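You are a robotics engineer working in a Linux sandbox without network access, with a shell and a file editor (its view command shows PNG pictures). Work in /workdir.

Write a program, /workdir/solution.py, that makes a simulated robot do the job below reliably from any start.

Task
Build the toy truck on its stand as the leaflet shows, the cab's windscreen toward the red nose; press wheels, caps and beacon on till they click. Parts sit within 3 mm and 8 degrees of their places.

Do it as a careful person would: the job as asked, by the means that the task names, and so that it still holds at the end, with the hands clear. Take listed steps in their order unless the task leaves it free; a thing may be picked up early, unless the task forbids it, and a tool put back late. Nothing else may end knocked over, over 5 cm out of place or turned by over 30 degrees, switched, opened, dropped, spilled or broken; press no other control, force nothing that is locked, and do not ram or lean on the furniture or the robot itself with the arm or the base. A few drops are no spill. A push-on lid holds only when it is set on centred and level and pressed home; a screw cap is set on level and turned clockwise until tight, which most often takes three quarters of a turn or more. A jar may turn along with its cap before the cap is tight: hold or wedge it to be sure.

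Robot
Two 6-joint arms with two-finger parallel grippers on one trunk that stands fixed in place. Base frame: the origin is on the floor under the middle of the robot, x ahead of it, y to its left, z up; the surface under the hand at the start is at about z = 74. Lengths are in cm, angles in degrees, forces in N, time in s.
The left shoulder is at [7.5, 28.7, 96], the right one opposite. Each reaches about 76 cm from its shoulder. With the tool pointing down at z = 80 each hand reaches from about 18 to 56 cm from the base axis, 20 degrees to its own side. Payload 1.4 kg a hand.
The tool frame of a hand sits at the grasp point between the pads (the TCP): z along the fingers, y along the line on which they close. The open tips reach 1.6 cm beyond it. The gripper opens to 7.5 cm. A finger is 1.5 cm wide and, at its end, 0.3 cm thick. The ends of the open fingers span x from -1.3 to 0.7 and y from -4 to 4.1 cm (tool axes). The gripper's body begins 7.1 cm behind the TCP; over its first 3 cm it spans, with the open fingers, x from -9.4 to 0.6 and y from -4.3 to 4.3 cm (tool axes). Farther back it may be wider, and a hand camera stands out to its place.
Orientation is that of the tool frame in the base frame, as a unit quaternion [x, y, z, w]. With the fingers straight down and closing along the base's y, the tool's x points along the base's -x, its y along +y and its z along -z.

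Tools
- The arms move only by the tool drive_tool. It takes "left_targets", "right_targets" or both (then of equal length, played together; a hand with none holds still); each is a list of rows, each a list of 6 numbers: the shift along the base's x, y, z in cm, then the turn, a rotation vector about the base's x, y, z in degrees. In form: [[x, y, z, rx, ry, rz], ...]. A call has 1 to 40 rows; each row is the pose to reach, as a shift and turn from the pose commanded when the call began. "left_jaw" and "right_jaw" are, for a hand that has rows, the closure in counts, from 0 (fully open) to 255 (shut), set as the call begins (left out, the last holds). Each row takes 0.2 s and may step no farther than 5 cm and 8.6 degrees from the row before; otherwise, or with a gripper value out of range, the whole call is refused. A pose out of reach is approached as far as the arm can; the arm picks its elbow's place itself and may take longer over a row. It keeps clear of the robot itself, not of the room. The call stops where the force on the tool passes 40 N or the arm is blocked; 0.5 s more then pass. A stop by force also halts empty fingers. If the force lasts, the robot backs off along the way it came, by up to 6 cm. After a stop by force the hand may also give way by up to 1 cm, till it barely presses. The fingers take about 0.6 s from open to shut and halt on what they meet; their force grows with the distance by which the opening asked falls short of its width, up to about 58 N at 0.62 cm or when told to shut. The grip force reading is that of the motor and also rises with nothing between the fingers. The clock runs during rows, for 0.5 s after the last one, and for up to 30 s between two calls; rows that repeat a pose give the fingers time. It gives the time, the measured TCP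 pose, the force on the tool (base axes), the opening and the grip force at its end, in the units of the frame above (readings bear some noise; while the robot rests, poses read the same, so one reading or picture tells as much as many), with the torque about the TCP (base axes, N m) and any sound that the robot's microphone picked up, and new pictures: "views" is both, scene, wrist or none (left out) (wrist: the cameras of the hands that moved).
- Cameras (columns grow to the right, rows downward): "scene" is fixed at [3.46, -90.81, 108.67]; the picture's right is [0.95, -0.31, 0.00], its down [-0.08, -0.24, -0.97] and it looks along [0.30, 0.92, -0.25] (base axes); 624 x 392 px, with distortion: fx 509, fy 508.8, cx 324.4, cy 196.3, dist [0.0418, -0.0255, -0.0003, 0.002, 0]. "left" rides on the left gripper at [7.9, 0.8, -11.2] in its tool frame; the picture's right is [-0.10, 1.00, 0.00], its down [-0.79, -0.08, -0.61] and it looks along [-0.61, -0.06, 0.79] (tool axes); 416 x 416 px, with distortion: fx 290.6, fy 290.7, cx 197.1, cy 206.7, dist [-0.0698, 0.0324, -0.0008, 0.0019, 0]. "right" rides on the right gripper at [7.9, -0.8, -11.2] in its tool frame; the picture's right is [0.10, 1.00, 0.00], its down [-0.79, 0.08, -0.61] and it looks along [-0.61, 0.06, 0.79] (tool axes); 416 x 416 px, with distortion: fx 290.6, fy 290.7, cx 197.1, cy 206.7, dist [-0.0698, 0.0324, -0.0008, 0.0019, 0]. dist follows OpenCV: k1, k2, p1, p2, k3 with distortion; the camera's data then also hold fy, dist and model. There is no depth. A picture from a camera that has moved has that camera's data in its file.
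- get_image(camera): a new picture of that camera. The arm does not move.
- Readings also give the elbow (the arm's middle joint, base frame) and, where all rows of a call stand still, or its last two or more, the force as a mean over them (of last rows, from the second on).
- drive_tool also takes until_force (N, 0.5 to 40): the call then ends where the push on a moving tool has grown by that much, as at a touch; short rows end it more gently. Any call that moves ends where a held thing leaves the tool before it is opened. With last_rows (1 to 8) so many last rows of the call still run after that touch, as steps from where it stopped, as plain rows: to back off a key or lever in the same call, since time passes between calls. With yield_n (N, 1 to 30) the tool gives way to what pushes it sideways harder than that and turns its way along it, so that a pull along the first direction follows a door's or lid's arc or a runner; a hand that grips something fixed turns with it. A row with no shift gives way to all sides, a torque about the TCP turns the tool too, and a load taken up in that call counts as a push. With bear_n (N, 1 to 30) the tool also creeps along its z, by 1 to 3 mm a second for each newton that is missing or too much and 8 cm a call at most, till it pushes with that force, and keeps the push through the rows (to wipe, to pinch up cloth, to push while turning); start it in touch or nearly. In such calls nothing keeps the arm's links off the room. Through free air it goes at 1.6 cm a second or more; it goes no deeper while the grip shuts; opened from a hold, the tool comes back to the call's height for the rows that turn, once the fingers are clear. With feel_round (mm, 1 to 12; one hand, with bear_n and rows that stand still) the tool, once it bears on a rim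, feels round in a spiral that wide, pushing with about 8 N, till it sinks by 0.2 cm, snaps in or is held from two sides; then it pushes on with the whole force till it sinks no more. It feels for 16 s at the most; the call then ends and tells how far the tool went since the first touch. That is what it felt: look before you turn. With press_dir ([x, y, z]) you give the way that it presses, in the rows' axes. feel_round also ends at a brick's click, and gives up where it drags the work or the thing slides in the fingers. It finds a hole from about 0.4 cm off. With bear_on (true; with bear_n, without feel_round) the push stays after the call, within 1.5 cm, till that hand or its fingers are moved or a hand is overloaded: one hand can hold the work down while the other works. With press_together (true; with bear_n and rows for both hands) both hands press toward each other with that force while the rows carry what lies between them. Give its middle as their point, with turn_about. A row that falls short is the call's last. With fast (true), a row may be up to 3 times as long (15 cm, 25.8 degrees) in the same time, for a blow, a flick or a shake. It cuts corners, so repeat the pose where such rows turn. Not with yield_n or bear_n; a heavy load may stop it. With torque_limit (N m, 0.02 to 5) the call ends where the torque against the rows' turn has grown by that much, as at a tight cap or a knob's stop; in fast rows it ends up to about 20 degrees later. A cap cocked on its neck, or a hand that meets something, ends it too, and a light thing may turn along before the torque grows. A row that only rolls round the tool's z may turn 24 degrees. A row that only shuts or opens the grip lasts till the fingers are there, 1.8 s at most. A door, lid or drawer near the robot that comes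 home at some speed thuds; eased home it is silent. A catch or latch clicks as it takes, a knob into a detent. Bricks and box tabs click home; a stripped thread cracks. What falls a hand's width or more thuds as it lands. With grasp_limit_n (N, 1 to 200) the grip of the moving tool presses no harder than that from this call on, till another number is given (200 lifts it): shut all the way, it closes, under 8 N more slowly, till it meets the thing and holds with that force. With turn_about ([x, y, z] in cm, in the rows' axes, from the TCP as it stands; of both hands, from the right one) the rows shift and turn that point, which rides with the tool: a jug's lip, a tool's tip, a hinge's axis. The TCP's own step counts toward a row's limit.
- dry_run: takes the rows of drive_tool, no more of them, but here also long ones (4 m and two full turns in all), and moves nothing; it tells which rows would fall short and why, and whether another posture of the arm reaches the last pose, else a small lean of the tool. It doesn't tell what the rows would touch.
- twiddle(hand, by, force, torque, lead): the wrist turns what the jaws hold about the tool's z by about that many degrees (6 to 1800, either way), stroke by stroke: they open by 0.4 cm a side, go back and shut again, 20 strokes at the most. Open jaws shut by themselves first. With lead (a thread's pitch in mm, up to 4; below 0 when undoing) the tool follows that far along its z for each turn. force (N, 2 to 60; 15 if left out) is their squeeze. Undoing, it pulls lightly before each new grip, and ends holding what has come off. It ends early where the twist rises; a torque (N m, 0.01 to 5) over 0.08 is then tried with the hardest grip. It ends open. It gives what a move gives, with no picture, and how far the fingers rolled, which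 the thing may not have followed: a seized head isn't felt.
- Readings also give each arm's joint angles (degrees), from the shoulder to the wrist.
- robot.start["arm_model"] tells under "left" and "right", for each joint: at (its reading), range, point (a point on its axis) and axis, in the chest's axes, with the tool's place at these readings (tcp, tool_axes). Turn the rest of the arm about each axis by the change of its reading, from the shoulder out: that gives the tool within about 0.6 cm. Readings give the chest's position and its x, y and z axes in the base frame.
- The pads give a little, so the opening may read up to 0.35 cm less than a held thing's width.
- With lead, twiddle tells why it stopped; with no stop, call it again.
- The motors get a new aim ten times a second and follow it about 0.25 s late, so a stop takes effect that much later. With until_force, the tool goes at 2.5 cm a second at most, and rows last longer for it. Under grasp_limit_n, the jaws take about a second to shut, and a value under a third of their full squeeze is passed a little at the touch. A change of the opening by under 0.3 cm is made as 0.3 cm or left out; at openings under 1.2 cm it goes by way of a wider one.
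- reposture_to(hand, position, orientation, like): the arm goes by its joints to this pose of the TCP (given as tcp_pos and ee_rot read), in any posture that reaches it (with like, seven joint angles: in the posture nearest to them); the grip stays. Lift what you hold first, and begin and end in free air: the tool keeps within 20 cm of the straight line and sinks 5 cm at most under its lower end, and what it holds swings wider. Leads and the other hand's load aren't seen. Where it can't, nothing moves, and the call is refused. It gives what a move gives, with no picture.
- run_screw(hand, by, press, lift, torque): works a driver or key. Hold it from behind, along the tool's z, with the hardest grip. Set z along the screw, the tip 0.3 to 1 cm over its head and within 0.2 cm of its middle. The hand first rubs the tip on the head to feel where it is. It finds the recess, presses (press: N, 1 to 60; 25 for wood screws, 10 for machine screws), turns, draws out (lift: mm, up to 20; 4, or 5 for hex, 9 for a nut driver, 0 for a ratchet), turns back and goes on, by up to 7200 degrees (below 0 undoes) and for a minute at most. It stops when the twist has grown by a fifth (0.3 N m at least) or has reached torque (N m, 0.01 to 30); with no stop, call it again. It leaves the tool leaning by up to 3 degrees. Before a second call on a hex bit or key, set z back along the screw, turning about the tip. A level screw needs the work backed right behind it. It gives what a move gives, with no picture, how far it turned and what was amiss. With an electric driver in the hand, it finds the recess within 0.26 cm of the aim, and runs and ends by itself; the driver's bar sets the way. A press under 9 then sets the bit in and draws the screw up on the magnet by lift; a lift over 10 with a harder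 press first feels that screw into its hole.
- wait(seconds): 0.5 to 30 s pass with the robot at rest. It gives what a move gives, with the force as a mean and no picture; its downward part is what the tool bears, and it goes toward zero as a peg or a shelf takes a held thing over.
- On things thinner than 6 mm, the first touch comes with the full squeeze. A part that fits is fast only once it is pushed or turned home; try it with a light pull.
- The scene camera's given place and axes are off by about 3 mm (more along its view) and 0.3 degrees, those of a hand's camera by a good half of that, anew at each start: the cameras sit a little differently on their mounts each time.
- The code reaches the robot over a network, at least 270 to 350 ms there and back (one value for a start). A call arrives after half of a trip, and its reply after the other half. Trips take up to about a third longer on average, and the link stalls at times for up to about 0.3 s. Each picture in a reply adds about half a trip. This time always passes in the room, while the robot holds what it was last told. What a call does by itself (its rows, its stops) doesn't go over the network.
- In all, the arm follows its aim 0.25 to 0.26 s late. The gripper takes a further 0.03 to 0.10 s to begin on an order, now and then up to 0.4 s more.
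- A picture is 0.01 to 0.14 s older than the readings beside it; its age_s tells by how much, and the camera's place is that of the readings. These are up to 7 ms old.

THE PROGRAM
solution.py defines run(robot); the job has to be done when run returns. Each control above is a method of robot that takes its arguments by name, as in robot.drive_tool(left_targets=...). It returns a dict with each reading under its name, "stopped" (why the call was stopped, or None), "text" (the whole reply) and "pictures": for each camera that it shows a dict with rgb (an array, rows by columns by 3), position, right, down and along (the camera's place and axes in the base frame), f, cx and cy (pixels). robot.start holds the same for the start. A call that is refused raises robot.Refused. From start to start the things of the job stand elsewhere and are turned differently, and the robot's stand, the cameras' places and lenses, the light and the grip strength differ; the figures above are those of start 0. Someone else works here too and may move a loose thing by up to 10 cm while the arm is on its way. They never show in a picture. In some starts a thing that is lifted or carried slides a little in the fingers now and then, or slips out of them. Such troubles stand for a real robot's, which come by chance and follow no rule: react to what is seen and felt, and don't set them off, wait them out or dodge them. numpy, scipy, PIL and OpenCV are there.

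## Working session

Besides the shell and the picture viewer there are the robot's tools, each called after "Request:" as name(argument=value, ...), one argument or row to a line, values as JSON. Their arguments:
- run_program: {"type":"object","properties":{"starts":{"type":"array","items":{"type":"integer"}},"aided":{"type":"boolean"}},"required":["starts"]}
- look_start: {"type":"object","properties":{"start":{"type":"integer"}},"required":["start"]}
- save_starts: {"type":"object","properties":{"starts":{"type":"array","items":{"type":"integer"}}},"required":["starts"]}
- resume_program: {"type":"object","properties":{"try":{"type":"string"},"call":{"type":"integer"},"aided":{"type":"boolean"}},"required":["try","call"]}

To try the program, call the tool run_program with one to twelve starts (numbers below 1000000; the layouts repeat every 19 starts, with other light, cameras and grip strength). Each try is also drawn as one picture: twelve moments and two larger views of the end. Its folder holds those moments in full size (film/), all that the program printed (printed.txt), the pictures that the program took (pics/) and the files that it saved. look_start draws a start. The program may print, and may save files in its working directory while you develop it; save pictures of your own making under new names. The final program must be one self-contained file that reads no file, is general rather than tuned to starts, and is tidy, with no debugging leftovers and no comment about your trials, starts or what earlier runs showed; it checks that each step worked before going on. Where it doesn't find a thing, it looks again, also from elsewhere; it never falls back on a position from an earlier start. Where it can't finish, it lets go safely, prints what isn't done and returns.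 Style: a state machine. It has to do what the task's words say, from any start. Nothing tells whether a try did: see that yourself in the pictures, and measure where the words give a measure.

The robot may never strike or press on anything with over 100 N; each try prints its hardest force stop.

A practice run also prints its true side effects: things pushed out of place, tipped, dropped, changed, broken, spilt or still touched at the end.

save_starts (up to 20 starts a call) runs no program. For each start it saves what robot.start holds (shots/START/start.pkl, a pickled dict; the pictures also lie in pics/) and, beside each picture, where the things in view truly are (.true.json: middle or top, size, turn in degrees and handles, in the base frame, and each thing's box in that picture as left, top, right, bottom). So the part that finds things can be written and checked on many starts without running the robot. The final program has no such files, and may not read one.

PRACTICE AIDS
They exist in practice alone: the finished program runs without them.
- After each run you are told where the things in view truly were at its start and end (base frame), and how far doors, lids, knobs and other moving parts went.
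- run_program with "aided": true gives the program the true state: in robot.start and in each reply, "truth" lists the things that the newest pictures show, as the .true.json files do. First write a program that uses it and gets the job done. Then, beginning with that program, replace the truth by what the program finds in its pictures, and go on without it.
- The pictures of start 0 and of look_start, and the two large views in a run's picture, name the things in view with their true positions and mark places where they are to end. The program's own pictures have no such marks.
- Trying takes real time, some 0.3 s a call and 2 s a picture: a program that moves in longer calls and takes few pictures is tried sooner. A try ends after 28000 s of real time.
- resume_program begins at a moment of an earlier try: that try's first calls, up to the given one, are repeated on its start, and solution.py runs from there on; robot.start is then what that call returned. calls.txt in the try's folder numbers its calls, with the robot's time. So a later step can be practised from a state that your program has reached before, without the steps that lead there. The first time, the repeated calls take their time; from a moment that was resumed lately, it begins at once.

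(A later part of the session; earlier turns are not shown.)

```bash
cd /workdir && cat src/g_scene.py
```

```text
# ---------------------------------------------------------------- what lies where

DECK_LEVEL = 76.5
ON_STAND = pose((0, 0, CHASSIS_LEVEL - MAT_LEVEL))
MAT_CELLS = np.array([(x, y, 0) for x in np.arange(-33, 33.1) for y in np.arange(-18.5, 9.6)])
ON_RESTS = pose((0, -14, DECK_LEVEL - MAT_LEVEL))


def camera_pose(picture):
    left, _, right = np.linalg.svd(np.array([picture['right'], picture['down'], picture['along']], float).T)
    return pose(picture['position'], left @ right)


def read_pose(reading, hand):
    return pose(reading[hand + '_tcp_pos'], Rotation.from_quat(reading[hand + '_ee_rot']).as_matrix())


class Thing:
    """One part in the room. It is sure once close pictures agree on it, and fitted once it is on the truck."""

    def __init__(self, kind):
        self.kind, self.shape = kind, kind.shape
        self.sightings = self.misses = self.troubles = self.carries = 0
        self.quality = 0.0
        self.sure = self.fitted = self.ends_known = self.doubted = False

    def __repr__(self):
        return self.kind.name


class Scene:
    """Follows the arms and all things through the pictures of the hand cameras."""

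    GOOD = 0.4

    def __init__(self, start):
        self.belief = Belief()
        self.things, self.lenses, self.mounts, self.openings = [], {}, {}, {}
        self.hints, self.cover, self.calibrated = [], np.full(len(MAT_CELLS), 0.6), set()
        self.chassis = self.stand = self.mat = self.leaflet = None
        self.read(start)
        for hand in SIDES:
            picture = start['pictures'][hand]
            self.lenses[hand] = Lens(picture)
            self.mounts[hand] = inverse(read_pose(start, hand)) @ camera_pose(picture)
            self.belief.put((hand, 'camera'), self.mounts[hand],
                            spread([0.15, 0.15, 0.25], 0.2, self.mounts[hand][:3, :3]), hand)

    def read(self, reading):
        for hand, side in SIDES.items():
            self.belief.read_joints(hand, arm_joints(side, read_pose(reading, hand)))
            self.openings[hand] = reading[hand + '_grip_width']

    def frame(self, key):
        return self.belief.frame(key)

    def holder(self, thing):
        parent = self.belief.parents[thing]
        return parent if parent in SIDES else None

    def of_kind(self, kind):
        return [thing for thing in self.things if thing.kind is kind]

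    def add(self, kind, frame, covariance, parent=None):
        thing = Thing(kind)
        self.things.append(thing)
        self.belief.put(thing, frame, covariance, parent)
        return thing

    def hint(self, kind, point, merit):
        """Notes a place where a part of this kind may be."""
        near = [hint for hint in self.hints if hint[0] is kind and np.linalg.norm(point - hint[1]) < 2.5]
        if all(merit > hint[2] for hint in near):
            self.hints = [hint for hint in self.hints if not any(hint is other for other in near)] + [(kind, point, merit)]

    def take_hint(self, kinds, reach):
        """The likeliest place for a part of one of these kinds, up to this far off the mat, or None."""
        known = [(thing.shape, inverse(self.frame(thing))) for thing in self.things if thing.sightings > 1 and not thing.fitted]
        hints = [hint for hint in self.hints if hint[0] in kinds and self.off_mat(hint[1]) < reach
                 and all(shape.distance(apply(back, [hint[1]]))[0] > 0.5 for shape, back in known)]
        best = max(hints, key=lambda hint: hint[2] - 0.03 * max(self.off_mat(hint[1]), 0), default=None)
        self.hints = [hint for hint in self.hints if hint is not best]
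        return best

    def forget(self, thing):
        self.hint(thing.kind, np.r_[self.frame(thing)[:2, 3], MAT_LEVEL + 1], 1.0 + thing.sure)
        self.remove(thing)

    def remove(self, thing):
        for other in self.things:
            if self.belief.parents[other] is thing:
                self.belief.hand_over(other, None)
        self.things.remove(thing)
        self.belief.drop(thing)

    def blockers(self, hand, without=None, move=np.eye(4)):
        """What may stand between this hand's camera and a thing; move shifts the truck, its stand and the mat."""
        result = [(PLATFORM, np.eye(4))] + [(thing.shape, move @ self.frame(thing) if thing.fitted else self.frame(thing))
                                            for thing in self.things if thing is not without]
        for other, side in SIDES.items():
            opening = round(self.openings[other], 1)
            if other != hand:
                result.append((hand_shape(side, opening), self.frame(other)))
            elif without != hand:
                result.append((finger_shape(opening), self.frame(hand)))
        return result

    def observe(self, hand, picture):
        """Takes in a picture: corrects the camera's pose and the poses of the things in it."""
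        tool = camera_pose(picture) @ inverse(self.mounts[hand])
        self.belief.read_joints(hand, arm_joints(SIDES[hand], tool))
        view = View(self.lenses[hand], picture, self.frame((hand, 'camera')))
        view.hand, view.fits = hand, {}
        view.anchored = bool(self.mat) and self.anchor(view)
        for thing in sorted(self.things, key=lambda thing: (not thing.sure, thing is not self.chassis, -thing.shape.radius)):
            if not (thing is self.mat and view.anchored or thing in (self.mat, self.stand) and hand not in self.calibrated):
                self.track(view, thing)
                if not view.anchored and thing in view.fits and view.fits[thing].taken:
                    view.anchored = self.anchor(view)
        for thing in [thing for thing in self.things if not thing.fitted and not self.holder(thing)]:
            if thing.misses > (2.5 if thing.sure else min(thing.sightings, 2) - 0.1):
                self.forget(thing)
        if view.anchored:
            self.note_cover(view)
        return view

    def note_cover(self, view):
        """Keeps track of where the mat was last seen bare."""
        points = apply(self.frame(self.mat), MAT_CELLS)
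        index = np.flatnonzero(unit(view.camera[:3, 3] - points)[:, 2] > 0.45)
        index = index[view.sees(points[index], self.blockers(view.hand, self.mat))]
        if len(index):
            self.cover[index] += 0.5 * ((sample(view.bare, view.project(points[index])[None])[0] < 0.3) - self.cover[index])

    def anchor(self, view):
        """Places the camera by the mat's grid, unless one line might be taken for the next. Tells whether it did."""
        guess, camera, eye = self.frame(self.mat), (view.hand, 'camera'), view.camera[:3, 3]
        others = self.blockers(view.hand, self.mat)
        lines = Lines(view, GRID, guess, 0, others)
        if len(lines.points) < 8:
            return False
        middle = apply(guess, lines.points.mean(axis=0))
        slide = (np.eye(3) - np.outer(middle - eye, EZ) / (middle - eye)[2]) @ carry(middle - guess[:3, 3])[:3]
        doubt, lever = self.belief.doubt(self.mat, camera), carry(guess[:3, 3] - eye)
        leeway = 1.45 - 2.5 * np.sqrt(np.linalg.eigvalsh(slide @ doubt @ slide.T).max())
        fits = [Fit(GRID, guess, doubt + lever @ spread(0.1, 0.5) @ lever.T, [view], others, (3, 1.5, 0.8, 0.5), guess @ pose(shift))
                for shift in (np.zeros(3), lines.nearest_shift(guess)) if np.abs(shift).max() < leeway]
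        fit = max(fits, key=lambda fit: fit.support, default=None)
        if not fit or fit.support < 4 or Lines(view, GRID, fit.frame, 0, others).contrast() < 2:
            return False
        step, quality = self.grid_step(view, fit.frame)
        if quality < 0.45 and view.hand not in self.calibrated:
            return False
        self.calibrated.add(view.hand)
        if step.any():
            self.belief.loosen_arm(view.hand, 2.0)
            fit = Fit(GRID, guess, doubt + spread(2, 0.5), [view], others, (0.8, 0.5), fit.frame @ pose(step))
        change, floor = twist_between(guess, fit.frame), lever @ spread(0.012, 0.04) @ lever.T
        if change @ np.linalg.solve(doubt + fit.covariance + floor, change) > 40:
            self.belief.loosen_arm(view.hand)
        self.accept(view, self.mat, fit, floor)
        return True

    def grid_step(self, view, grid):
        """By how many squares the chassis shows a fit of the grid to be off, and how well the chassis then fits."""
        def quality(step):
            move = grid @ pose(step) @ inverse(self.frame(self.mat))
            others = self.blockers(view.hand, self.chassis, move)
            fit = Fit(CHASSIS.shape, move @ self.frame(self.chassis), spread(0.08, 1), [view], others, (1.5, 0.9))
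            return fit.quality if fit.expected > 60 else 0

        step, best = np.zeros(3), quality(np.zeros(3))
        if 0 < best < 0.42:
            rated = [(quality(np.array(other)), np.array(other)) for other in product((-2, 0, 2), (-2, 0, 2), (0,)) if any(other)]
            rival, other = max(rated, key=lambda item: item[0])
            if rival > max(0.45, best + 0.12):
                step, best = other, rival
        return step, best

    def track(self, view, thing):
        guess = self.frame(thing)
        if not self.in_sight(view, guess, thing.shape):
            return
        if thing not in (self.stand, self.mat):
            self.belief.loosen(thing, spread(0.005, 0.05))
        others = self.blockers(view.hand, thing)
        doubt = self.belief.doubt(thing, (view.hand, 'camera'))
        fit = self.search(view, thing.shape, guess, doubt, others)
        for shift, angle, poor in ((0.25, 1.5, 0.45), (1.0, 3, 0.3)) if thing is self.chassis else ():
            if fit.expected > 60 and (fit.surprise > 20 or fit.quality < poor):
                wider = self.search(view, thing.shape, guess, doubt + spread(shift, angle), others)
                if wider.quality > max(self.GOOD, fit.quality + 0.08 * (fit.surprise < 20)) - 0.01:
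                    fit = wider
                    self.jostle(4 * shift if view.anchored else 1)
                    if not view.anchored:
                        self.belief.loosen_arm(view.hand, 0.4 * shift)
        view.fits[thing] = fit
        fit.taken = max(fit.quality, fit.match - 0.2) > self.GOOD and fit.support > 6 and fit.surprise < 40
        if fit.taken:
            self.accept(view, thing, fit)
        elif fit.expected > 14 and thing.kind in LOOSE_KINDS:
            patch = Patch(view, thing.kind, view.project(apply(guess, thing.kind.anchor)), others)
            thing.misses += 1 if patch.filling(guess) < 0.55 else 0.3

    def jostle(self, share=1.0):
        """Allows for the chassis to have moved within the play of its stand."""
        self.belief.loosen(self.chassis, share ** 2 * spread([0.06, 0.06, 0.01], [0.3, 0.1, 1.2]))

    @staticmethod
    def in_sight(view, frame, shape):
        middle = apply(frame, shape.middle)
        depth = (middle - view.camera[:3, 3]) @ view.camera[:3, 2]
        if shape.radius > 20:
            return True
        if not 3 < depth < 30 + 8 * shape.radius:
            return False
        pixel, reach = view.project(middle), view.lens.f * shape.radius / depth
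        return (pixel > -reach).all() and (pixel < np.array(view.lens.size) + reach).all()

    @staticmethod
    def search(view, shape, guess, doubt, others):
        """Fits a shape, searching as widely as the doubt about it asks."""
        distance = np.linalg.norm(apply(guess, shape.middle) - view.camera[:3, 3])
        across = view.camera[:3, :2]
        blur = np.sqrt(np.trace(across.T @ doubt[:3, :3] @ across) / 2) * view.lens.f / distance
        doubt = doubt + spread(0.01, 0.05)
        starts = [guess]
        if blur > 1.5:
            edges = Edges(view, shape, guess, 0, others)
            if len(edges.points):
                shifts = edges.best_shifts(min(3 * blur + 2, 60), 3 if blur > 5 else 1)
                eye = view.camera[:3, 3]
                middle = edges.pixels.mean(axis=0)
                starts = [about(eye, swing(view.rays(middle), view.rays(middle + shift))) @ guess for shift in shifts]
        widths = (6, 4, 2.5, 1.5, 0.9) if blur > 5 else (3, 1.5, 0.9)
        fits = [Fit(shape, guess, doubt, [view], others, widths, start) for start in starts]
        return max(fits, key=lambda fit: fit.support)

    def accept(self, view, key, fit, floor=None):
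        """Puts a fit into the filter, trusting it no further than a floor, or than shapes and lenses allow."""
        if floor is None:
            offset = fit.frame[:3, 3] - view.camera[:3, 3]
            distance = np.linalg.norm(offset)
            depth = 0.04 if key in SIDES else 5.0 if self.holder(key) else 0.006 * distance ** 2 / key.shape.radius
            floor = spread([0.0008 * distance, 0.0008 * distance, max(depth, 0.003 * distance)], 0.15, swing(EZ, unit(offset)))
            floor += spread(0.15, 0.3) * (key is self.mat or key is self.leaflet)
        damping = np.linalg.inv(np.eye(6) + fit.information @ floor)
        self.belief.absorb(key, (view.hand, 'camera'), view.camera, fit.frame, damping @ fit.information,
                           damping @ fit.pull, alone=key is self.leaflet or fit.quality < 0.5 and view.hand in self.calibrated)
        view.camera = self.frame((view.hand, 'camera'))
        if key not in SIDES:
            key.sightings, key.misses, key.quality = key.sightings + 1, 0, fit.quality

    def check_fingers(self, view):
        """Learns how the camera sits on its hand from where it shows the fingertips."""
        shape = finger_shape(round(self.openings[view.hand], 2))
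        doubt = self.belief.doubt(view.hand, (view.hand, 'camera'))
        fit = Fit(shape, self.frame(view.hand), doubt, [view], widths=(6, 3, 1.5, 0.9))
        if fit.quality > 0.5:
            self.accept(view, view.hand, fit)
        return fit

    def blobs(self, view, colour, others):
        """Middle and area of each patch of a colour that no known thing accounts for."""
        mask = (view.share(colour) > 0.5).astype(np.uint8) * view.lens.inside
        for shape, frame in others:
            silhouette(view, shape, frame, mask, 0, rim=5)
        mask = cv2.morphologyEx(mask, cv2.MORPH_CLOSE, np.ones((3, 3), np.uint8))
        mask = cv2.morphologyEx(mask, cv2.MORPH_OPEN, np.ones((3, 3), np.uint8))
        _, _, stats, middles = cv2.connectedComponentsWithStats(mask)
        return [(middle, area) for middle, area in zip(middles[1:], stats[1:, cv2.CC_STAT_AREA]) if area > 15]

    def find_chassis(self, view):
        """Finds the chassis on its stand in a picture from above."""
        others = self.blockers(view.hand)
        blobs = sorted(self.blobs(view, 'red', others), key=lambda blob: -blob[1])[:12]
        wood = cv2.blur(view.share('wood'), (5, 5))
        grid = np.array([[x, y, 0] for x in np.linspace(-9, 7, 12) for y in np.linspace(-3.5, 3.5, 6)])
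        ring = np.array([[x, y, -2] for x in np.linspace(-9, 9, 12) for y in (-6.5, 6.5)])
        rated = []
        for pixel, _ in blobs:
            nose = view.on_level(pixel, CHASSIS_LEVEL)
            for yaw in np.arange(0, 360, 6) * DEG:
                for across in (-3.3, 0, 3.3):
                    frame = flat_pose(*nose, yaw) @ pose((-8.5, across, 0))
                    inside, around = (view.project(apply(frame, points))[None] for points in (grid, ring))
                    rated.append((sample(wood, inside).mean() * sample(view.share('mat'), around).mean(), frame))
        fits = []
        for _, guess in sorted(rated, key=lambda item: -item[0])[:4]:
            fits.append(self.search(view, CHASSIS.shape, guess, spread([1, 1, 2], 4), others))
        best = max(fits, key=lambda fit: fit.support, default=None)
        if best is None or best.quality < 0.33 or best.expected < 90:
            return False
        level = flat_pose(*best.frame[:2, 3], MAT_LEVEL, yaw_of(best.frame))
        self.mat = self.add(MAT, level, spread([10, 10, 0.001], [0.001, 0.001, 20]))
        self.stand = self.add(STAND, ON_STAND, spread(0.02, 0.05), self.mat)
        self.chassis = self.add(CHASSIS, ON_STAND, spread([0.05, 0.05, 0.015], [0.1, 0.05, 0.5]), self.mat)
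        for thing in self.things:
            thing.fitted = thing.sure = True
        doubt = self.belief.doubt(self.chassis, (view.hand, 'camera'))
        self.accept(view, self.chassis, Fit(CHASSIS.shape, level @ ON_STAND, doubt, [view], others, (1.5, 0.9), best.frame))
        self.anchor(view)
        return True

    def find_deck(self, view):
        """Looks for the deck on its rests."""
        rests, others = self.frame(self.mat) @ ON_RESTS, self.blockers(view.hand)
        own = spread([0.5, 0.5, 0.05], [1, 1, 3])
        doubt = own + self.belief.doubt(self.mat, (view.hand, 'camera'))
        guesses = [rests @ flat_pose(0, 0, 0, yaw) for yaw in (0, np.pi)]
        fit, guess = max(((self.search(view, DECK.shape, guess, doubt, others), guess) for guess in guesses),
                         key=lambda item: item[0].support)
        if fit.quality > 0.45 and fit.support > 60 and fit.surprise < 25:
            fit.guess, fit.own = guess, own
            self.adopt(view, self.add(DECK, guess, own), fit)

    def find_leaflet(self, view):
        """Looks for the leaflet behind the mat; till it is found, a wide one is assumed."""
        others, mat = self.blockers(view.hand), self.frame(self.mat)
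        doubt = spread([2, 2, 0.2], [1, 1, 4], mat[:3, :3])
        fits = [Fit(LEAFLET.shape, mat @ flat_pose(x, y, TABLE_LEVEL - MAT_LEVEL, 0), doubt, [view], others,
                    (12, 8, 4, 2, 1)) for x in np.arange(-10, 11, 2) for y in (13.5, 16)]
        fits = [fit for fit in fits if fit.quality > 0.65 and fit.support > 25 and fit.surprise < 12
                and np.linalg.eigvalsh(fit.covariance[:2, :2]).max() < 0.5 ** 2]
        if fits:
            best = max(fits, key=lambda fit: fit.support)
            self.leaflet = self.add(LEAFLET, best.frame, spread([0.7, 0.7, 0.2], [1.5, 1.5, 1.5]))
            self.leaflet.fitted = True

    def off_mat(self, points):
        """How far points lie outside the mat's outline; negative within it."""
        local = apply(inverse(self.frame(self.mat)), points)[..., :2]
        return np.maximum(np.array(MAT_BOX[::2]) - local, local - np.array(MAT_BOX[1::2])).max(axis=-1)

    def resting_guesses(self, view, kind, pixel):
        """The poses in which a part could rest so that its colour shows at this pixel."""
        edge = self.off_mat(view.on_level(pixel, MAT_LEVEL + 0.5))
        levels = [level for level, fits in ((MAT_LEVEL, edge < 1), (TABLE_LEVEL, edge > -1)) if fits]
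        for level in [DECK_LEVEL - 0.4] if kind is DECK else levels:
            for rest, height, yaws in kind.rests:
                for yaw in yaws:
                    rotation = turn(EZ, yaw) @ rest
                    anchor = rotation @ kind.anchor + (0.8 * height * EZ if kind.colour == 'bright' else 0)
                    yield pose(view.on_level(pixel, level + height + anchor[2]) - anchor, rotation)

    def identify(self, view, kind, pixel, others, loose=False, tries=5):
        """Fits of a part to the patch of its colour at this pixel, the likeliest first; a loose one may lean."""
        point, patch = view.on_level(pixel, MAT_LEVEL + 1), Patch(view, kind, pixel, others)
        guesses = sorted(self.resting_guesses(view, kind, pixel),
                         key=lambda guess: -patch.overlap(guess) - (kind in SLEEVES and guess[2, 2] > 0.99))
        at_edge = abs(self.off_mat(point)) < kind.shape.radius + 0.5
        lever = carry(point - self.frame(self.mat)[:3, 3])
        doubt = lever @ self.belief.doubt(self.mat, (view.hand, 'camera')) @ lever.T
        fits = []
        for guess, tilt in product(guesses[:tries], (15,) if loose else (1.5, 15) if at_edge else (1.5,)):
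            if patch.overlap(guess) > 0.3:
                own = spread([1, 1, 0.5 if loose or at_edge else 0.05], [tilt, tilt, 15])
                fit = Fit(kind.shape, guess, own + doubt, [view], others, (5, 3, 1.5, 0.9))
                fit.guess, fit.own = guess, own
                fit.merit = patch.rate(fit) - 0.01 * fit.surprise - 0.005 * tilt * (1 + (kind in SLEEVES))
                fits.append(fit)
        return sorted(fits, key=lambda fit: -fit.merit)

    def intrudes(self, shape, frame, things):
        """Those of the things that a shape at this pose would be well inside of."""
        points = apply(frame, shape.cloud)
        return [thing for thing in things if thing is not self.mat and np.mean(
            thing.shape.distance(apply(inverse(self.frame(thing)), points)) < (-0.4 if thing.fitted else 0)) > 0.1]

    def discover(self, view, kinds, reach, keen=False):
        """Adds the parts of these kinds that the view shows within reach of the mat; if keen, in odd poses too."""
        if DECK in kinds and not self.of_kind(DECK):
            self.find_deck(view)
        for kind in kinds:
            others = self.blockers(view.hand)
            masks = [item for item in others if item[0] is not MAT.shape]
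            for pixel, area in self.blobs(view, kind.colour, masks):
                point = view.on_level(pixel, MAT_LEVEL + 1)
                distance = np.linalg.norm(point - view.camera[:3, 3])
                size = area * (distance / view.lens.f) ** 2
                if distance > 42 or self.off_mat(point) > reach or not kind.sizes[0] < size < kind.sizes[1]:
                    continue
                fits = self.identify(view, kind, pixel, others)[:1]
                if keen:
                    fits += self.identify(view, kind, pixel, others, loose=True)[:1]
                fit = next((fit for fit in fits if self.convincing(view, kind, fit, others)
                            and not self.intrudes(kind.shape, fit.frame, self.things)), None)
                if fit:
                    thing = self.add(kind, fit.guess, fit.own)
                    self.adopt(view, thing, fit)
                    for other in [other for other in self.things if not other.sure and other.shape.radius < kind.shape.radius]:
                        if self.intrudes(other.shape, self.frame(other), [thing]):
                            self.forget(other)
                    others = self.blockers(view.hand)
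                elif fits and fits[0].merit > 0.8 and not keen:
                    self.hint(kind, fits[0].frame[:3, 3], fits[0].merit)

    @staticmethod
    def convincing(view, kind, fit, others):
        shown = view.sees(apply(fit.frame, kind.shape.cloud), [item for item in others if item[0] is not MAT.shape]).mean()
        edges = max(fit.quality, fit.match - 0.25) + 2 * fit.bonus if kind in SLEEVES else fit.quality
        return (edges > (0.35 if kind in (CAP, BEACON) else 0.5) and fit.overlap > 0.6 and fit.support > 6 and fit.surprise < 25
                and shown > (0.6 if kind is DECK or fit.merit > 1.45 and fit.support > 20 else 0.8))

    def adopt(self, view, thing, fit):
        """Begins a thing's estimate anew from a fit."""
        self.belief.put(thing, fit.guess, fit.own)
        thing.sure = thing.ends_known = False
        fit.taken, view.fits[thing] = True, fit
        self.accept(view, thing, fit)

    def review(self, view, thing):
        """Weighs the tracked pose of a loose part against fresh fits. Tells whether it stood."""
        kind, tracked = thing.kind, view.fits.get(thing)
        others, pixel = self.blockers(view.hand, thing), view.project(apply(self.frame(thing), kind.anchor))
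        fits = self.identify(view, kind, pixel, others) + self.identify(view, kind, pixel, others, loose=True, tries=2)
        fresh = max(fits, key=lambda fit: fit.merit, default=None)
        if tracked and tracked.taken and (not fresh or thing.kind.apart(fresh.frame, tracked.frame) < 0.35
                                          or Patch(view, kind, pixel, others).rate(tracked) > fresh.merit - 0.07):
            return True
        if fresh and self.convincing(view, kind, fresh, others):
            self.adopt(view, thing, fresh)
        return False

    def relocate(self, view, thing, doubt, earlier=None):
        """Seeks a thing that may have moved by about this much (base axes), and moves it if it is clearly elsewhere.

        A held thing has moved only if the new pose suits this view far better than it suits an earlier one.
        """
        guess, others, tracked = self.frame(thing), self.blockers(view.hand, thing), view.fits.get(thing)
        twists = np.random.default_rng(0).multivariate_normal(np.zeros(6), doubt, 16) * (np.arange(16) > 0)[:, None]
        wide = doubt + self.belief.doubt(thing, (view.hand, 'camera'))
        fits = [Fit(thing.shape, guess, wide, [view], others, (6, 3, 1.5, 0.9), twisted(guess, twist)) for twist in twists]
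        fit = max(fits, key=lambda fit: fit.support * (fit.match + fit.quality) * np.exp(-0.01 * fit.surprise))
        before = tracked.quality + tracked.match if tracked and tracked.surprise < 12 else 0.7
        fit.taken = fit.quality + fit.match > max(before + 0.22, 1.1) and fit.support > 6 and fit.surprise < 25
        if fit.taken and earlier:
            earlier.camera = view.camera
            trials = [Fit(thing.shape, frame, spread(0.01, 0.1), [shown], others, (1.2,))
                      for shown in (view, earlier) for frame in (fit.frame, guess)]
            fit.taken = np.dot([1, -1, -1, 1], [trial.quality + trial.match for trial in trials]) > 0.5
        if fit.taken:
            axes = np.kron(np.eye(2), self.frame(self.belief.parents[thing])[:3, :3])
            self.belief.loosen(thing, axes.T @ doubt @ axes)
            self.accept(view, thing, fit)
            view.fits[thing] = fit
        return fit.taken

    def settle(self, thing):
        """A part that is nearly in one of its resting poses is in that pose."""
        frame, kind = self.frame(thing), thing.kind
        if kind is DECK:
            return
        for rest, height, _ in kind.rests:
            up = unit(frame[2, :3] * ([1, 1, 0] if abs(rest[2, 2]) < 0.5 else EZ) + 1e-9) if kind.spun else rest[2]
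            level = height + (MAT_LEVEL if self.off_mat(frame[:3, 3]) < 0 else TABLE_LEVEL)
            settled = pose((*frame[:2, 3], level), swing(frame[:3, :3] @ up, EZ) @ frame[:3, :3])
            change, sureness = twist_between(frame, settled), np.diag([0, 0, 0.03 ** -2, (0.7 * DEG) ** -2, (0.7 * DEG) ** -2, 0])
            if change @ np.linalg.solve(self.belief.doubt(thing, None) + spread(0.06, 7 / kind.shape.radius), change) < 12:
                self.belief.absorb(thing, None, np.eye(4), settled, sureness, np.zeros(6), alone=True)
                return

    def filling(self, view, thing, frame):
        """How much of a part at this pose shows its colours; None if too little of it would be in sight."""
        points = apply(frame, thing.shape.cloud[::3])
        shown = view.sees(points, self.blockers(view.hand, thing))
        if shown.mean() < 0.25 or np.linalg.norm(frame[:3, 3] - view.camera[:3, 3]) > 26:
            return None
        pixels = view.project(points[shown])[None]
        return np.max([sample(view.share(colour), pixels)[0] for colour in thing.kind.colours], axis=0).mean()

    def shows_post(self, view, top, without):
        """Whether the view shows the bare end of a post at this point; None if it cannot tell."""
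        points = top - np.array([0.15, 0.3, 0.45])[:, None] * EZ
        others = [item for item in self.blockers(view.hand, without) if item[0] is not CHASSIS.shape]
        if not view.sees(points, others).all() or np.linalg.norm(top - view.camera[:3, 3]) > 26:
            return None
        shifts = np.array(list(product((-2, 0, 2), repeat=2)))
        return bool(sample(view.share('wood'), view.project(points) + shifts[:, None]).mean(axis=1).max() > 0.6)

    def check_ends(self, view, thing):
        """Looks for the hole in the end of a round part that faces the camera, and turns the estimate over if need be."""
        frame, reach = self.frame(thing), thing.shape.half[2]
        facing = unit(view.camera[:3, 3] - frame[:3, 3]) @ frame[:3, 2]
        spots = [np.c_[circle(radius, count=10), np.full(10, np.sign(facing) * reach)] for radius in (0.08, 0.5)]
        points = apply(frame, np.concatenate(spots))
        if abs(facing) < 0.4 or not view.sees(points, self.blockers(view.hand, thing)).all():
            return
        light = sample(view.smooth, view.project(points)[None])[0].max(axis=1)
        if (np.median(light[:10]) < 0.72 * np.median(light[10:])) == (facing > 0):
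            self.belief.values[thing] = self.belief.values[thing] @ pose(rotation=turn(EX, np.pi))
        thing.ends_known = True

    def grasp(self, hand, thing, axis):
        """The fingers have shut on a part: that centres it and turns this axis of it across them."""
        self.belief.hand_over(thing, hand)
        held = self.belief.values[thing]
        axis = unit(held[1, :3] * [1, 1, 0]) if thing.kind.spun and abs(axis[2]) < 0.5 else axis
        held = pose(held[:3, 3] * [1, 0, 1], swing(held[:3, :3] @ axis, EY) @ held[:3, :3])
        self.belief.values[thing] = held
        self.belief.loosen(thing, spread([0.06, 1, 0.03], [20, 1.5, 20]))
        self.belief.absorb(thing, hand, np.eye(4), held, np.diag([0, 0.02 ** -2, 0, (0.5 * DEG) ** -2, 0, (0.5 * DEG) ** -2]),
                           np.zeros(6), alone=True)
```

```bash
cd /workdir && cat src/j_plan.py src/e_arm.py
```

```text
# ---------------------------------------------------------------- choosing grasps

class Grasps:
    """The ways to take one kind of part, as poses of the tool in the part's frame.

    A pinch is the axis that the fingers close on, the part's width along it, the middle and half size
    of the face or line that the fingers can touch, the spots on it to aim at, and a cost.
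    """

    def __init__(self, kind, pinches):
        self.shape, self.fitting = kind.shape, {}
        rows = []
        for axis, width, middle, half, aims, cost in pinches:
            grid = np.stack(np.meshgrid(*(np.linspace(-h, h, 1 + int(12 * h)) for h in half)), axis=-1).reshape(-1, 3)
            for sense, angle in product((1,) if kind.spun and not axis[2] else (1, -1), np.arange(0, 360, 5) * DEG):
                rotation = axes_from(sense * axis, turn(axis, angle) @ np.roll(axis, 1))
                for aim, bite in product(aims, (-0.2, 0.1, 0.35, 0.65, 1.0, 1.5)):
                    offset = np.array([-0.04 - 0.15 * bite, 0, 1.6 - bite]) - aim @ rotation
                    x, _, z = (grid @ rotation + offset).T
                    held = (x < 0.43) & (z < 1.45) & (x > -0.45 - 0.76 * (1.6 - z))
                    cover = np.hypot(np.ptp(x[held]), np.ptp(z[held])) if held.any() else 0
                    if cover > 0.4 and (bite > 0.3 or not kind.spun or abs(rotation[2, 2]) > 0.5):
                        rows.append((pose(middle - rotation @ offset, rotation), width,
                                     cost + 0.8 * ramp(cover, 1.3, 0.4) + 0.3 * ramp(bite, 1.0, -0.2)))
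        self.frames, self.widths, self.costs = (np.array(column) for column in zip(*rows))

    def fits(self, index, side):
        """Whether the hand itself keeps clear of the part in this grasp."""
        if (index, side) not in self.fitting:
            points = apply(inverse(self.frames[index]), self.shape.cloud)
            hand = hand_shape(side, round(self.widths[index] + 0.4, 1))
            self.fitting[index, side] = hand.distance(points).min() > 0.1
        return self.fitting[index, side]


def sleeve_pinches(width, length, aims):
    """A sleeve is best taken by its side at these spots; where room is short, near an end or by both ends."""
    line, ends = (0, 0, length / 2), [sense * (length / 2 - short) * EZ for sense in (1, -1) for short in (0.35, 0.05)]
    return [(EY, width, MIDDLE, line, aims, 0), (EY, width, MIDDLE, line, ends, 0.8),
            (EZ, length, MIDDLE, (0.35 * width, 0.35 * width, 0), [MIDDLE], 0.8)]


MIDDLE = np.zeros(3)
SIGHT = unit([-7.9, 0, 11.2])
PINCHES = {
    MOTOR: [(EX, 6.3, MIDDLE, (0, 0.9, 0.7), [MIDDLE], 0), (EZ, 1.86, 0.5 * EX, (0.9, 1.1, 0), [MIDDLE], 0),
            (EY, 2.2, 0.9 * EX, (1.4, 0, 0.9), [MIDDLE], 0)],
    WHEEL: [(EY, 4.2, MIDDLE, (0, 0, 0.6), [MIDDLE, 0.35 * EZ], 0)],
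    SPACER: sleeve_pinches(1.3, 2.3, [0.45 * EZ, -0.45 * EZ]),
    CAP: sleeve_pinches(1.3, 1.4, [MIDDLE]),
    BEACON: sleeve_pinches(1.6, 1.5, [MIDDLE]),
    DECK: [(EY, 5.6, np.array([along, 0, -0.2]), (2, 0, 0.2), [MIDDLE], 0.15 * abs(along)) for along in (0, -4, 4)],
    BATTERY: [(EX, 4.6, MIDDLE, (0, 1.3, 0.8), [0.2 * EZ], 0), (EY, 2.6, MIDDLE, (2, 0, 0.8), [0.2 * EZ], 0)],
    CAB: [(EX, 4.0, MIDDLE, (0, 2, 1.8), [0.3 * EZ], 0), (EY, 4.6, MIDDLE, (1.8, 0, 1.8), [0.3 * EZ], 0)],
}


@lru_cache(maxsize=None)
def grasps_of(kind):
    return Grasps(kind, PINCHES[kind])


@lru_cache(maxsize=200)
def hand_points(side, opening):
    """A few points at the hand's extremes, and more that cover it."""
    shape = hand_shape(side, opening)
    cloud = shape.cloud[shape.cloud[:, 2] > -14]
    cells = np.round(cloud / np.where(cloud[:, 2:] > -1.5, 0.45, 1.6))
    leans = np.array([[np.sin(angle), across, np.cos(angle)] for angle in (-1.1, -0.3, 0.3, 1.1) for across in (-0.2, 0.2)])
    extremes = shape.corners[np.unique((shape.corners @ leans.T).argmax(axis=0))]
    return extremes, cloud[np.unique(cells, axis=0, return_index=True)[1]]


def lookalikes(kind, frame, spins=24):
    """The poses in which a part takes up the same room; the first has a round part's y axis level."""
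    if not kind.spun:
        return [frame @ pose(rotation=turn(EZ, angle * DEG)) for angle in range(0, 360, kind.period)]
    level = np.arctan2(frame[2, 1], frame[2, 0])
    flips = [np.eye(3), turn(EY, np.pi)] if kind.period == 180 else [np.eye(3)]
    return [frame @ pose(rotation=turn(EZ, level + 2 * np.pi * k / spins) @ flip) for flip in flips for k in range(spins)]


class Stand:
    """What each grasp costs one hand at each of some places of a part.

    A place has poses that are alike, and offsets along which the hand comes and goes. The costs
    are first guessed from the relief and put right, when one is wanted, by an exact check. The fingers
    open by gape more than the part is wide, and may come nearer to other things than usual by brush.
    """

    def __init__(self, room, relief, kind, places, gape, usable, brush):
        self.room, self.grasps, self.gape, self.brush = room, grasps_of(kind), gape, brush
        self.offsets = [offsets for _, offsets in places]
        self.frames = np.array([frame for frames, _ in places for frame in frames])
        self.bounds = np.cumsum([0] + [len(frames) for frames, _ in places])
        self.costs = np.full((len(self.frames), len(self.grasps.frames)), np.inf, np.float32)
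        self.checked = set()
        downward = self.frames[:, 2, :3] @ self.grasps.frames[:, :3, 2].T < -0.45
        for width in np.unique(self.grasps.widths):
            rows, columns = np.nonzero(downward & (self.grasps.widths == width) & usable)
            tools = self.frames[rows] @ self.grasps.frames[columns]
            extremes, cover = hand_points(room.side, self.opening(width))
            keep = self.clearance(relief, tools, extremes) > 0.1 - 6 * brush
            rows, columns, tools = rows[keep], columns[keep], tools[keep]
            free = joint_room(room.scene.belief.joints_for(room.hand, tools))
            keep = free > 3 * DEG
            rows, columns, tools, free = rows[keep], columns[keep], tools[keep], free[keep]
            gaps = self.clearance(relief, tools, cover)
            self.costs[rows, columns] = (np.where(gaps > 0.1 - 6 * brush, 1.2 * ramp(gaps, 0.55, 0.1), np.inf)
                                         + ramp(free, 16 * DEG, 3 * DEG)
                                         + 1.5 * (1 + tools[:, 2, 2]) + 2 * np.abs(tools[:, 2, 1]) + self.grasps.costs[columns] / 2)
        self.best = np.minimum.reduceat(self.costs, self.bounds[:-1], axis=0)

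    @staticmethod
    def clearance(relief, tools, points):
        return relief.above(points @ tools[:, :3, :3].transpose(0, 2, 1) + tools[:, None, :3, 3]).min(axis=1, initial=9)

    def opening(self, width):
        return round(min(width + self.gape, OPEN), 1)

    def row(self, place, grasp):
        return self.bounds[place] + self.costs[self.bounds[place]:self.bounds[place + 1], grasp].argmin()

    def frame(self, place, grasp):
        return self.frames[self.row(place, grasp)]

    def confirm(self, place, grasp):
        """Checks the best pose for this place and grasp, and tells whether its cost stands."""
        row = self.row(place, grasp)
        if (row, grasp) in self.checked:
            return True
        self.checked.add((row, grasp))
        if not self.grasps.fits(grasp, self.room.side):
            self.costs[:, grasp] = self.best[:, grasp] = np.inf
            return False
        tool, gap, belief = self.frames[row] @ self.grasps.frames[grasp], np.inf, self.room.scene.belief
        slanted = [up * upward(tool) for up in (1.5, 3.5) if abs(tool[2, 1]) > 0.1]
        for offset in self.offsets[place] + slanted:
            solve = belief.joints_near if offset[2] > 2.4 else belief.joints_for
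            joints = solve(self.room.hand, shifted(tool, offset))
            if joint_room(joints) < 2 * DEG or not self.room.arm_fits(joints):
                gap = -1
            if gap > -self.brush:
                opening = self.opening(self.grasps.widths[grasp])
                gap = min(gap, self.room.hand_gap(belief.tool_at(self.room.hand, joints), opening))
        extra = 0.6 * ramp(gap, 0.3, 0.05) + 3 * ramp(gap, 0.05, -0.1) if gap > 0.05 - self.brush else np.inf
        self.costs[row, grasp] += extra
        self.best[place, grasp] = self.costs[self.bounds[place]:self.bounds[place + 1], grasp].min()
        return extra < 0.15


class Move:
    """One carry of a part by one hand: to a seat, or else to a rest on the mat."""

    def __init__(self, start, end, place, grasp, cost):
        self.hand, self.cost, self.place = start.room.hand, cost, place
        self.source, self.target = start.frame(0, grasp), end.frame(place, grasp)
        self.grasp, self.width = start.grasps.frames[grasp], start.grasps.widths[grasp]
        self.opening, self.seat, self.lean = start.opening(self.width), None, 0.0


class Planner:
    """Finds how to bring a part to one of its seats, by way of a rest on the mat if need be."""

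    LIFT = [np.zeros(3), 1.5 * EZ, 3.5 * EZ]
    REGRASP = 1.5

    def __init__(self, scene, thing, seats, failures=0):
        self.scene, self.thing, self.kind = scene, thing, thing.kind
        self.rooms = [Room(scene, hand, [thing], alone=True) for hand in SIDES]
        self.relief = Relief(self.rooms[0])
        self.ends = [(seat, lean) for seat in seats for lean in seat.leans]
        self.goals = self.stands([(lookalikes(self.kind, seat.pose(seat.short, lean)), seat.way_in())
                                  for seat, lean in self.ends], 0.5)
        chance = np.random.default_rng(failures)
        for goal in self.goals:
            rises = goal.frames[:, 2, :3] @ (goal.grasps.frames[:, :3, :3] @ -SIGHT).T
            goal.costs += 7 * ramp(np.arcsin(rises.clip(-1, 1)), 42 * DEG, 12 * DEG)
            goal.costs += np.repeat([abs(lean) / (5 * DEG) for _, lean in self.ends], np.diff(goal.bounds))[:, None]
            goal.costs += min(0.3 * failures, 1.5) * chance.random((len(goal.costs), 1), np.float32)
            goal.costs += min(0.3 * failures, 1.5) * chance.random(goal.costs.shape[1], np.float32)
            goal.best = np.minimum.reduceat(goal.costs, goal.bounds[:-1], axis=0)

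    def stands(self, places, gape, usable=True, brush=0.0):
        return [Stand(room, self.relief, self.kind, places, gape, usable, brush) for room in self.rooms]

    def spots(self):
        """Free places on the mat, well apart from one another."""
        mat = self.scene.frame(self.scene.mat)
        x, y = np.meshgrid(np.arange(MAT_BOX[0] + 4, MAT_BOX[1] - 3.9, 1.5), np.arange(MAT_BOX[2] + 4, MAT_BOX[3] - 3.9, 1.5))
        points = apply(mat, np.c_[x.ravel(), y.ravel(), np.zeros(x.size)])
        taken = self.rooms[0].cloud[(self.rooms[0].cloud[:, 2] > MAT_LEVEL + 0.3) & (self.rooms[0].cloud[:, 2] < MAT_LEVEL + 12)]
        covered = np.r_[taken, apply(mat, MAT_CELLS[self.scene.cover > 0.45])]
        free = np.minimum(*(cKDTree(some[:, :2]).query(points[:, :2])[0] + more for some, more in ((taken, 0), (covered, 0.7))))
        free[self.relief.above(points) < -0.3] = 0
        spots = []
        while len(spots) < 8 and free.max() > self.kind.shape.radius + 1:
            spots.append(points[free.argmax()])
            free[np.linalg.norm(points - spots[-1], axis=1) < 7] = 0
        return spots

    def rests(self):
        """Poses in which the part may be let go on the mat, each with the pose that it settles in."""
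        result = []
        for spot in self.spots():
            for rest, height, yaws in self.kind.rests[:3]:
                leans = (0, -15, 15) if self.kind is MOTOR and abs(rest[2, 2]) < 0.5 else (0,)
                for yaw in yaws:
                    spins = 2 if len(yaws) > 1 else 24
                    settled = lookalikes(self.kind, pose(spot + height * EZ, turn(EZ, yaw) @ rest), spins)
                    for lean in leans:
                        rotation = turn(EZ, yaw) @ rest @ turn(EX, lean * DEG)
                        clear = 0.08 - (self.kind.shape.corners @ rotation[2]).min()
                        result.append((lookalikes(self.kind, pose(spot + clear * EZ, rotation), spins), settled, abs(lean) / 50))
        return result

    @staticmethod
    def cheapest(starts, ends, onward=0.0, limit=400):
        """The best move from a start to an end that is clear of everything, or None."""
        for _ in range(limit):
            totals = np.array([start.best + end.best + np.reshape(onward, (-1, 1)) for start, end in zip(starts, ends)])
            arm, place, grasp = np.unravel_index(totals.argmin(), totals.shape)
            if not np.isfinite(totals[arm, place, grasp]):
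                return None
            if starts[arm].confirm(0, grasp) and ends[arm].confirm(place, grasp):
                return Move(starts[arm], ends[arm], place, grasp, totals[arm, place, grasp])
        return None

    def plan(self):
        """The next move for the part, or None."""
        here = [(lookalikes(self.kind, self.scene.frame(self.thing)), self.LIFT)]
        for gape, depth, brush in ((1.2, 1, 0), (0.6, 1, 0), (0.8, 2, 0), (0.5, 1, 0.15), (0.5, 2, 0.15)):
            starts = self.stands(here, gape, brush=brush)
            direct = self.cheapest(starts, self.goals) if self.thing.ends_known or self.kind not in HOLLOW else None
            if direct:
                direct.seat, direct.lean = self.ends[direct.place]
            moves = [direct] if direct and direct.cost < 3 else [direct, self.by_rests(starts, depth)]
            if any(moves):
                return min(filter(None, moves), key=lambda move: move.cost)
        return None

    def by_rests(self, starts, depth):
        """The first move of the best way to a seat over this many rests, or None."""
        rests = self.rests()
        takes = np.isfinite([start.best[0] for start in starts]).any(axis=0)
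        gives = np.isfinite([goal.best.min(axis=0) for goal in self.goals]).any(axis=0)
        if not rests or not takes.any() or not gives.any():
            return None
        downs = self.stands([(frames, self.LIFT) for frames, _, _ in rests], 0.8, takes | (depth > 1))
        ups = self.stands([(frames, self.LIFT) for _, frames, _ in rests], 1.2, gives | (depth > 1))
        here = self.scene.frame(self.thing)[:3, 3]
        toll = self.REGRASP + np.array([cost + 0.01 * np.linalg.norm(frames[0][:3, 3] - here) for frames, _, cost in rests])
        for _ in range(300):
            ends, onward, stages = self.goals, np.zeros(len(self.ends)), []
            for _ in range(depth):
                totals = np.array([up.best + (end.best + onward[:, None]).min(axis=0) for up, end in zip(ups, ends)])
                stages.append((ends, onward, totals))
                ends, onward = downs, toll + totals.min(axis=(0, 2))
            move = self.cheapest(starts, downs, onward)
            if move is None or self.goes_on(move.place, ups, stages):
                return move
        return None

    @staticmethod
    def goes_on(place, ups, stages):
        """Checks the best moves that would follow from a rest."""
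        for ends, onward, totals in reversed(stages):
            arm, grasp = np.unravel_index(totals[:, place].argmin(), totals[:, place].shape)
            source, place = place, (ends[arm].best[:, grasp] + onward).argmin()
            if not (ends[arm].confirm(place, grasp) and ups[arm].confirm(source, grasp)):
                return False
        return True


class Seat:
    """The place of a part on the thing in another seat. The part goes in along -z of its base.

    These are distances from home: it meets the mouth at stroke, is pushed toward each of the stages, and rests
    at short when it is let go.
    """

    WAYS = {CHASSIS: (0, (), 0), MOTOR: (0.6, (0.12, -0.08), 0), WHEEL: (0.92, (0.35, -0.15), 0.2),
            SPACER: (3.5, (3.0, 2.55), 2.7), DECK: (1.2, (0.6, 0.15), 0.15), CAP: (0.8, (0.25, 0.08), 0.2),
            BATTERY: (0.5, (0.0,), 0), CAB: (0.5, (0.0,), 0), BEACON: (0.8, (0.25, 0.08), 0.2)}

    def __init__(self, scene, kind, base, frame):
        self.scene, self.kind, self.base, self.frame = scene, kind, base, frame
        self.stroke, self.stages, self.short = self.WAYS[kind]
        self.push_fit, self.lift = kind in HOLLOW, 2.6 if kind is WHEEL else 1.5
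        self.leans = np.array([0, -5, 5, -9, 9, -13, 13] if kind is MOTOR else [0]) * DEG
        self.thing, self.done, self.clicked, self.presses = None, False, False, 0

    @property
    def inward(self):
        return -self.scene.frame(self.base.thing)[:3, 2]

    def pose(self, short=0.0, lean=0.0):
        """The part's pose this far short of home; a motor may lean in its cradle, on one long edge."""
        frame = self.scene.frame(self.base.thing) @ self.frame @ pose(rotation=turn(EX, lean))
        return shifted(frame, -(short + 0.85 * abs(lean)) * self.inward)

    def way_in(self):
        mouth = -(self.stroke - self.short + 1.0) * self.inward
        return [np.zeros(3), mouth, mouth + self.lift * EZ]

    def left(self, frame):
        """How far a part at this pose is short of home."""
        return (self.pose()[:3, 3] - frame[:3, 3]) @ self.inward

    def holds(self, frame):
        """Whether a part at this pose is in the seat, if not yet pressed home."""
        home = self.pose()
        aside = np.linalg.norm(np.cross(frame[:3, 3] - home[:3, 3], self.inward))
        if self.kind.spun:
            tilt = np.arcsin(min(np.linalg.norm(np.cross(frame[:3, 2], home[:3, 2])), 1))
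        else:
            tilt = min(np.linalg.norm(twist_between(alike, home)[3:]) for alike in lookalikes(self.kind, frame))
        loose = self.push_fit and not self.clicked
        return (aside < (0.4 if loose else 0.27) and self.left(frame) < (0.65 if loose else 0.22)
                and tilt < (15 if loose else 9 if self.kind.spun else 5) * DEG)


def leaflet_steps(scene):
    """The seats on the truck, step by step as the leaflet has them."""
    stand = Seat(scene, CHASSIS, None, None)
    stand.thing = scene.chassis
    motors = [Seat(scene, MOTOR, stand, pose((4.15 * sx, 2.65 * sy, 1.1), axes_from(-sx * sy * EZ, sy * EY)))
              for sx, sy in CORNERS]
    wheels = [Seat(scene, WHEEL, motor, pose((AXLE_X, 0, 2.11))) for motor in motors]
    spacers = [Seat(scene, SPACER, stand, pose((POST_X * sx, POST_Y * sy, 1.15))) for sx, sy in CORNERS]
    deck = Seat(scene, DECK, stand, pose((0, 0, 2.7)))
    caps = [Seat(scene, CAP, stand, pose((POST_X * sx, POST_Y * sy, 3.4))) for sx, sy in CORNERS]
    battery = Seat(scene, BATTERY, deck, pose((-3.6, 0, 0.8)))
    cab = Seat(scene, CAB, deck, pose((4.6, 0, 1.8)))
    beacon = Seat(scene, BEACON, cab, pose((0, 0, 2.55)))
    return [motors, wheels, spacers, [deck], caps, [battery], [cab], [beacon]]


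FINGERTIPS = np.array([-0.04, 0, 1.6])


def squeezing_poses(seat):
    """Poses of the tool, with costs, from which its fingers press a wheel and its motor together."""
    motor = seat.scene.frame(seat.base.thing)
    for sense, lean, roll in product((1, -1), np.arange(-60, 61, 5) * DEG, np.arange(-16, 17, 2) * DEG):
        rotation = turn(motor[:3, 0], roll) @ axes_from(sense * motor[:3, 2], -EZ) @ turn(EY, lean)
        tips = apply(motor, (AXLE_X, 0, 1.1)) + (0.3 - 0.4 * abs(lean)) * rotation[:, 2]
        yield pose(tips - rotation @ FINGERTIPS, rotation), abs(lean) + abs(roll) / (5 * DEG)


def pressing_poses(seat):
    """Poses of the tool, with costs, in which its shut fingertips rest on top of a part."""
    top = apply(seat.pose(seat.short), (0, 0, seat.kind.shape.half[2]))
    for yaw, lean, roll in product(np.arange(0, 360, 15) * DEG, np.arange(-40, 41, 10) * DEG, np.arange(-30, 31, 10) * DEG):
        rotation = turn(EZ, yaw) @ turn(EX, roll) @ turn(EY, lean) @ DOWN
        corner = FINGERTIPS - np.array([0.6, 0.27, 0]) * np.clip(8 * rotation[2], -1, 1)
        yield pose(top - rotation @ corner, rotation), 0.5 * np.hypot(lean, roll) + 0.1 * np.hypot(*(rotation @ (WRIST_TO_TCP + 5 * EZ))[:2])


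def best_pose(scene, poses, opening, without, working):
    """The hand and the pose, out of these, that are clear of everything and cost least."""
    tools, costs = (np.array(column) for column in zip(*poses))
    ranked = []
    for hand in SIDES:
        room = Room(scene, hand, without, alone=True)
        free = np.minimum(*(joint_room(scene.belief.joints_for(hand, tools + pose(up * EZ) - np.eye(4))) for up in (0, 2)))
        totals = costs + ramp(free, 16 * DEG, 0) + 0.3 * (hand != working)
        ranked += [(totals[index], room, tools[index]) for index in np.flatnonzero(free > 1.5 * DEG)]
    best = np.inf, None, None
    for total, room, tool in sorted(ranked, key=lambda item: item[0]):
        if total < best[0] and room.arm_fits(scene.belief.joints_for(room.hand, tool)):
            gap = min(room.hand_gap(shifted(tool, up * way), opening) for up in (0, 1.5, 3) for way in (EZ, upward(tool)))
            if gap > 0.03 and total + ramp(gap, 0.4, 0) < best[0]:
                best = total + ramp(gap, 0.4, 0), room.hand, tool
    if not best[1]:
        raise Setback('no room to press the part home')
    return best[1:]

# ---------------------------------------------------------------- the arms

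SIDES = {'left': 1, 'right': -1}
DOWN = np.diag([-1.0, 1.0, -1.0])
SHOULDER = np.array([6.0, 30.0, 96.0])
SHOULDER_OUT, UPPER_ARM, FOREARM, ELBOW_OUT, WRIST_LINK = 2.0, 26.4, 24.5, 6.0, 7.41
WRIST_TO_TCP = np.array([4.4, 0.0, 16.62])
JOINT_RANGE = np.array([[-148, 173], [-88, 118], [24, 175], [-88, 88], [2, 178], [-118, 118]]) * DEG


def axis_turns(axis, angles):
    """Rotations about one of the three axes, for any number of angles."""
    angles = np.asarray(angles, float)
    result = np.zeros(angles.shape + (3, 3))
    i, j = (axis + 1) % 3, (axis + 2) % 3
    result[..., axis, axis] = 1
    result[..., i, i] = result[..., j, j] = np.cos(angles)
    result[..., j, i] = np.sin(angles)
    result[..., i, j] = -result[..., j, i]
    return result


def arm_chain(side, joints):
    """For joint angles (..., 6): a point on each joint's axis, the axes, and the tool's pose."""
    joints = np.asarray(joints, float)
    links = [(SHOULDER * [1, side, 1], 2, -side, 0), ([SHOULDER_OUT, 0, 0], 1, 1, 0), ([0, 0, UPPER_ARM], 1, 1, 0),
             ([-ELBOW_OUT, 0, FOREARM], 1, 1, 0), ([0, 0, WRIST_LINK], 0, -side, np.pi / 2), ([0, 0, 0], 2, -side, 0)]
    place, rotation = np.zeros(joints.shape[:-1] + (3,)), np.eye(3)
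    points, axes = [], []
    for index, (offset, axis, sense, zero) in enumerate(links):
        place = place + rotation @ np.asarray(offset, float)
        rotation = rotation @ axis_turns(axis, sense * (joints[..., index] - zero))
        points.append(place)
        axes.append(sense * rotation[..., axis])
    tool = np.zeros(joints.shape[:-1] + (4, 4))
    tool[..., :3, :3], tool[..., :3, 3], tool[..., 3, 3] = rotation, place + rotation @ WRIST_TO_TCP, 1
    return np.stack(points, axis=-2), np.stack(axes, axis=-2), tool


def arm_joints(side, tools):
    """Joint angles for tool poses (..., 4, 4); not a number where the arm is too short."""
    rotation = tools[..., :3, :3]
    wrist = tools[..., :3, 3] - rotation @ WRIST_TO_TCP - SHOULDER * [1, side, 1]
    heading = np.arctan2(wrist[..., 1], wrist[..., 0])
    local = axis_turns(2, -heading) @ rotation
    pitch = np.arctan2(local[..., 0, 2], local[..., 2, 2]) % (2 * np.pi)
    local = axis_turns(1, -pitch) @ local
    out = np.hypot(wrist[..., 0], wrist[..., 1]) - SHOULDER_OUT - WRIST_LINK * np.sin(pitch)
    up = wrist[..., 2] - WRIST_LINK * np.cos(pitch)
    lower = np.hypot(FOREARM, ELBOW_OUT)
    cosine = (out ** 2 + up ** 2 - UPPER_ARM ** 2 - lower ** 2) / (2 * UPPER_ARM * lower)
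    bend = np.arccos(np.where(np.abs(cosine) <= 1, cosine, np.nan))
    shoulder = np.arctan2(out, up) - np.arctan2(lower * np.sin(bend), UPPER_ARM + lower * np.cos(bend))
    elbow = bend + np.arctan2(ELBOW_OUT, FOREARM)
    return np.stack([-side * heading, shoulder, elbow, pitch - shoulder - elbow,
                     np.pi / 2 - side * np.arctan2(-local[..., 1, 2], local[..., 2, 2]),
                     -side * np.arctan2(-local[..., 0, 1], local[..., 0, 0])], axis=-1)


def joint_room(joints):
    """How far joint angles are from their nearest limit; negative beyond it or out of reach.

    A nearly straight elbow turns far for little way, so there 6 degrees stand for each cm of reach that is left.
    """
    room = np.minimum(joints - JOINT_RANGE[:, 0], JOINT_RANGE[:, 1] - joints).min(axis=-1)
    straight = np.arctan2(ELBOW_OUT, FOREARM)
    left = (UPPER_ARM + FOREARM) * (np.cos((JOINT_RANGE[2, 0] - straight) / 2) - np.cos((joints[..., 2] - straight) / 2))
    return np.nan_to_num(np.minimum(room, 6 * DEG * left), nan=-1.0)


def joint_loads(side, joints):
    """The arm's own weight as a torque (N m) on each joint."""
    points, axes, tool = arm_chain(side, joints)
    loads = np.zeros(np.shape(joints))
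    centres = [(points[..., k, :] + points[..., k + 1, :]) / 2 for k in (1, 2, 3)]
    centres += [tool[..., :3, 3] + tool[..., :3, :3] @ [-4.4, 0, back] for back in (-15, -8)]
    for link, (mass, centre) in enumerate(zip((1.3, 1.0, 0.45, 0.4, 0.7), centres), start=2):
        arms = centre[..., None, :] - points[..., :link, :]
        loads[..., :link] += 0.0981 * mass * (np.cross(arms, -EZ) * axes[..., :link, :]).sum(axis=-1)
    return loads
```

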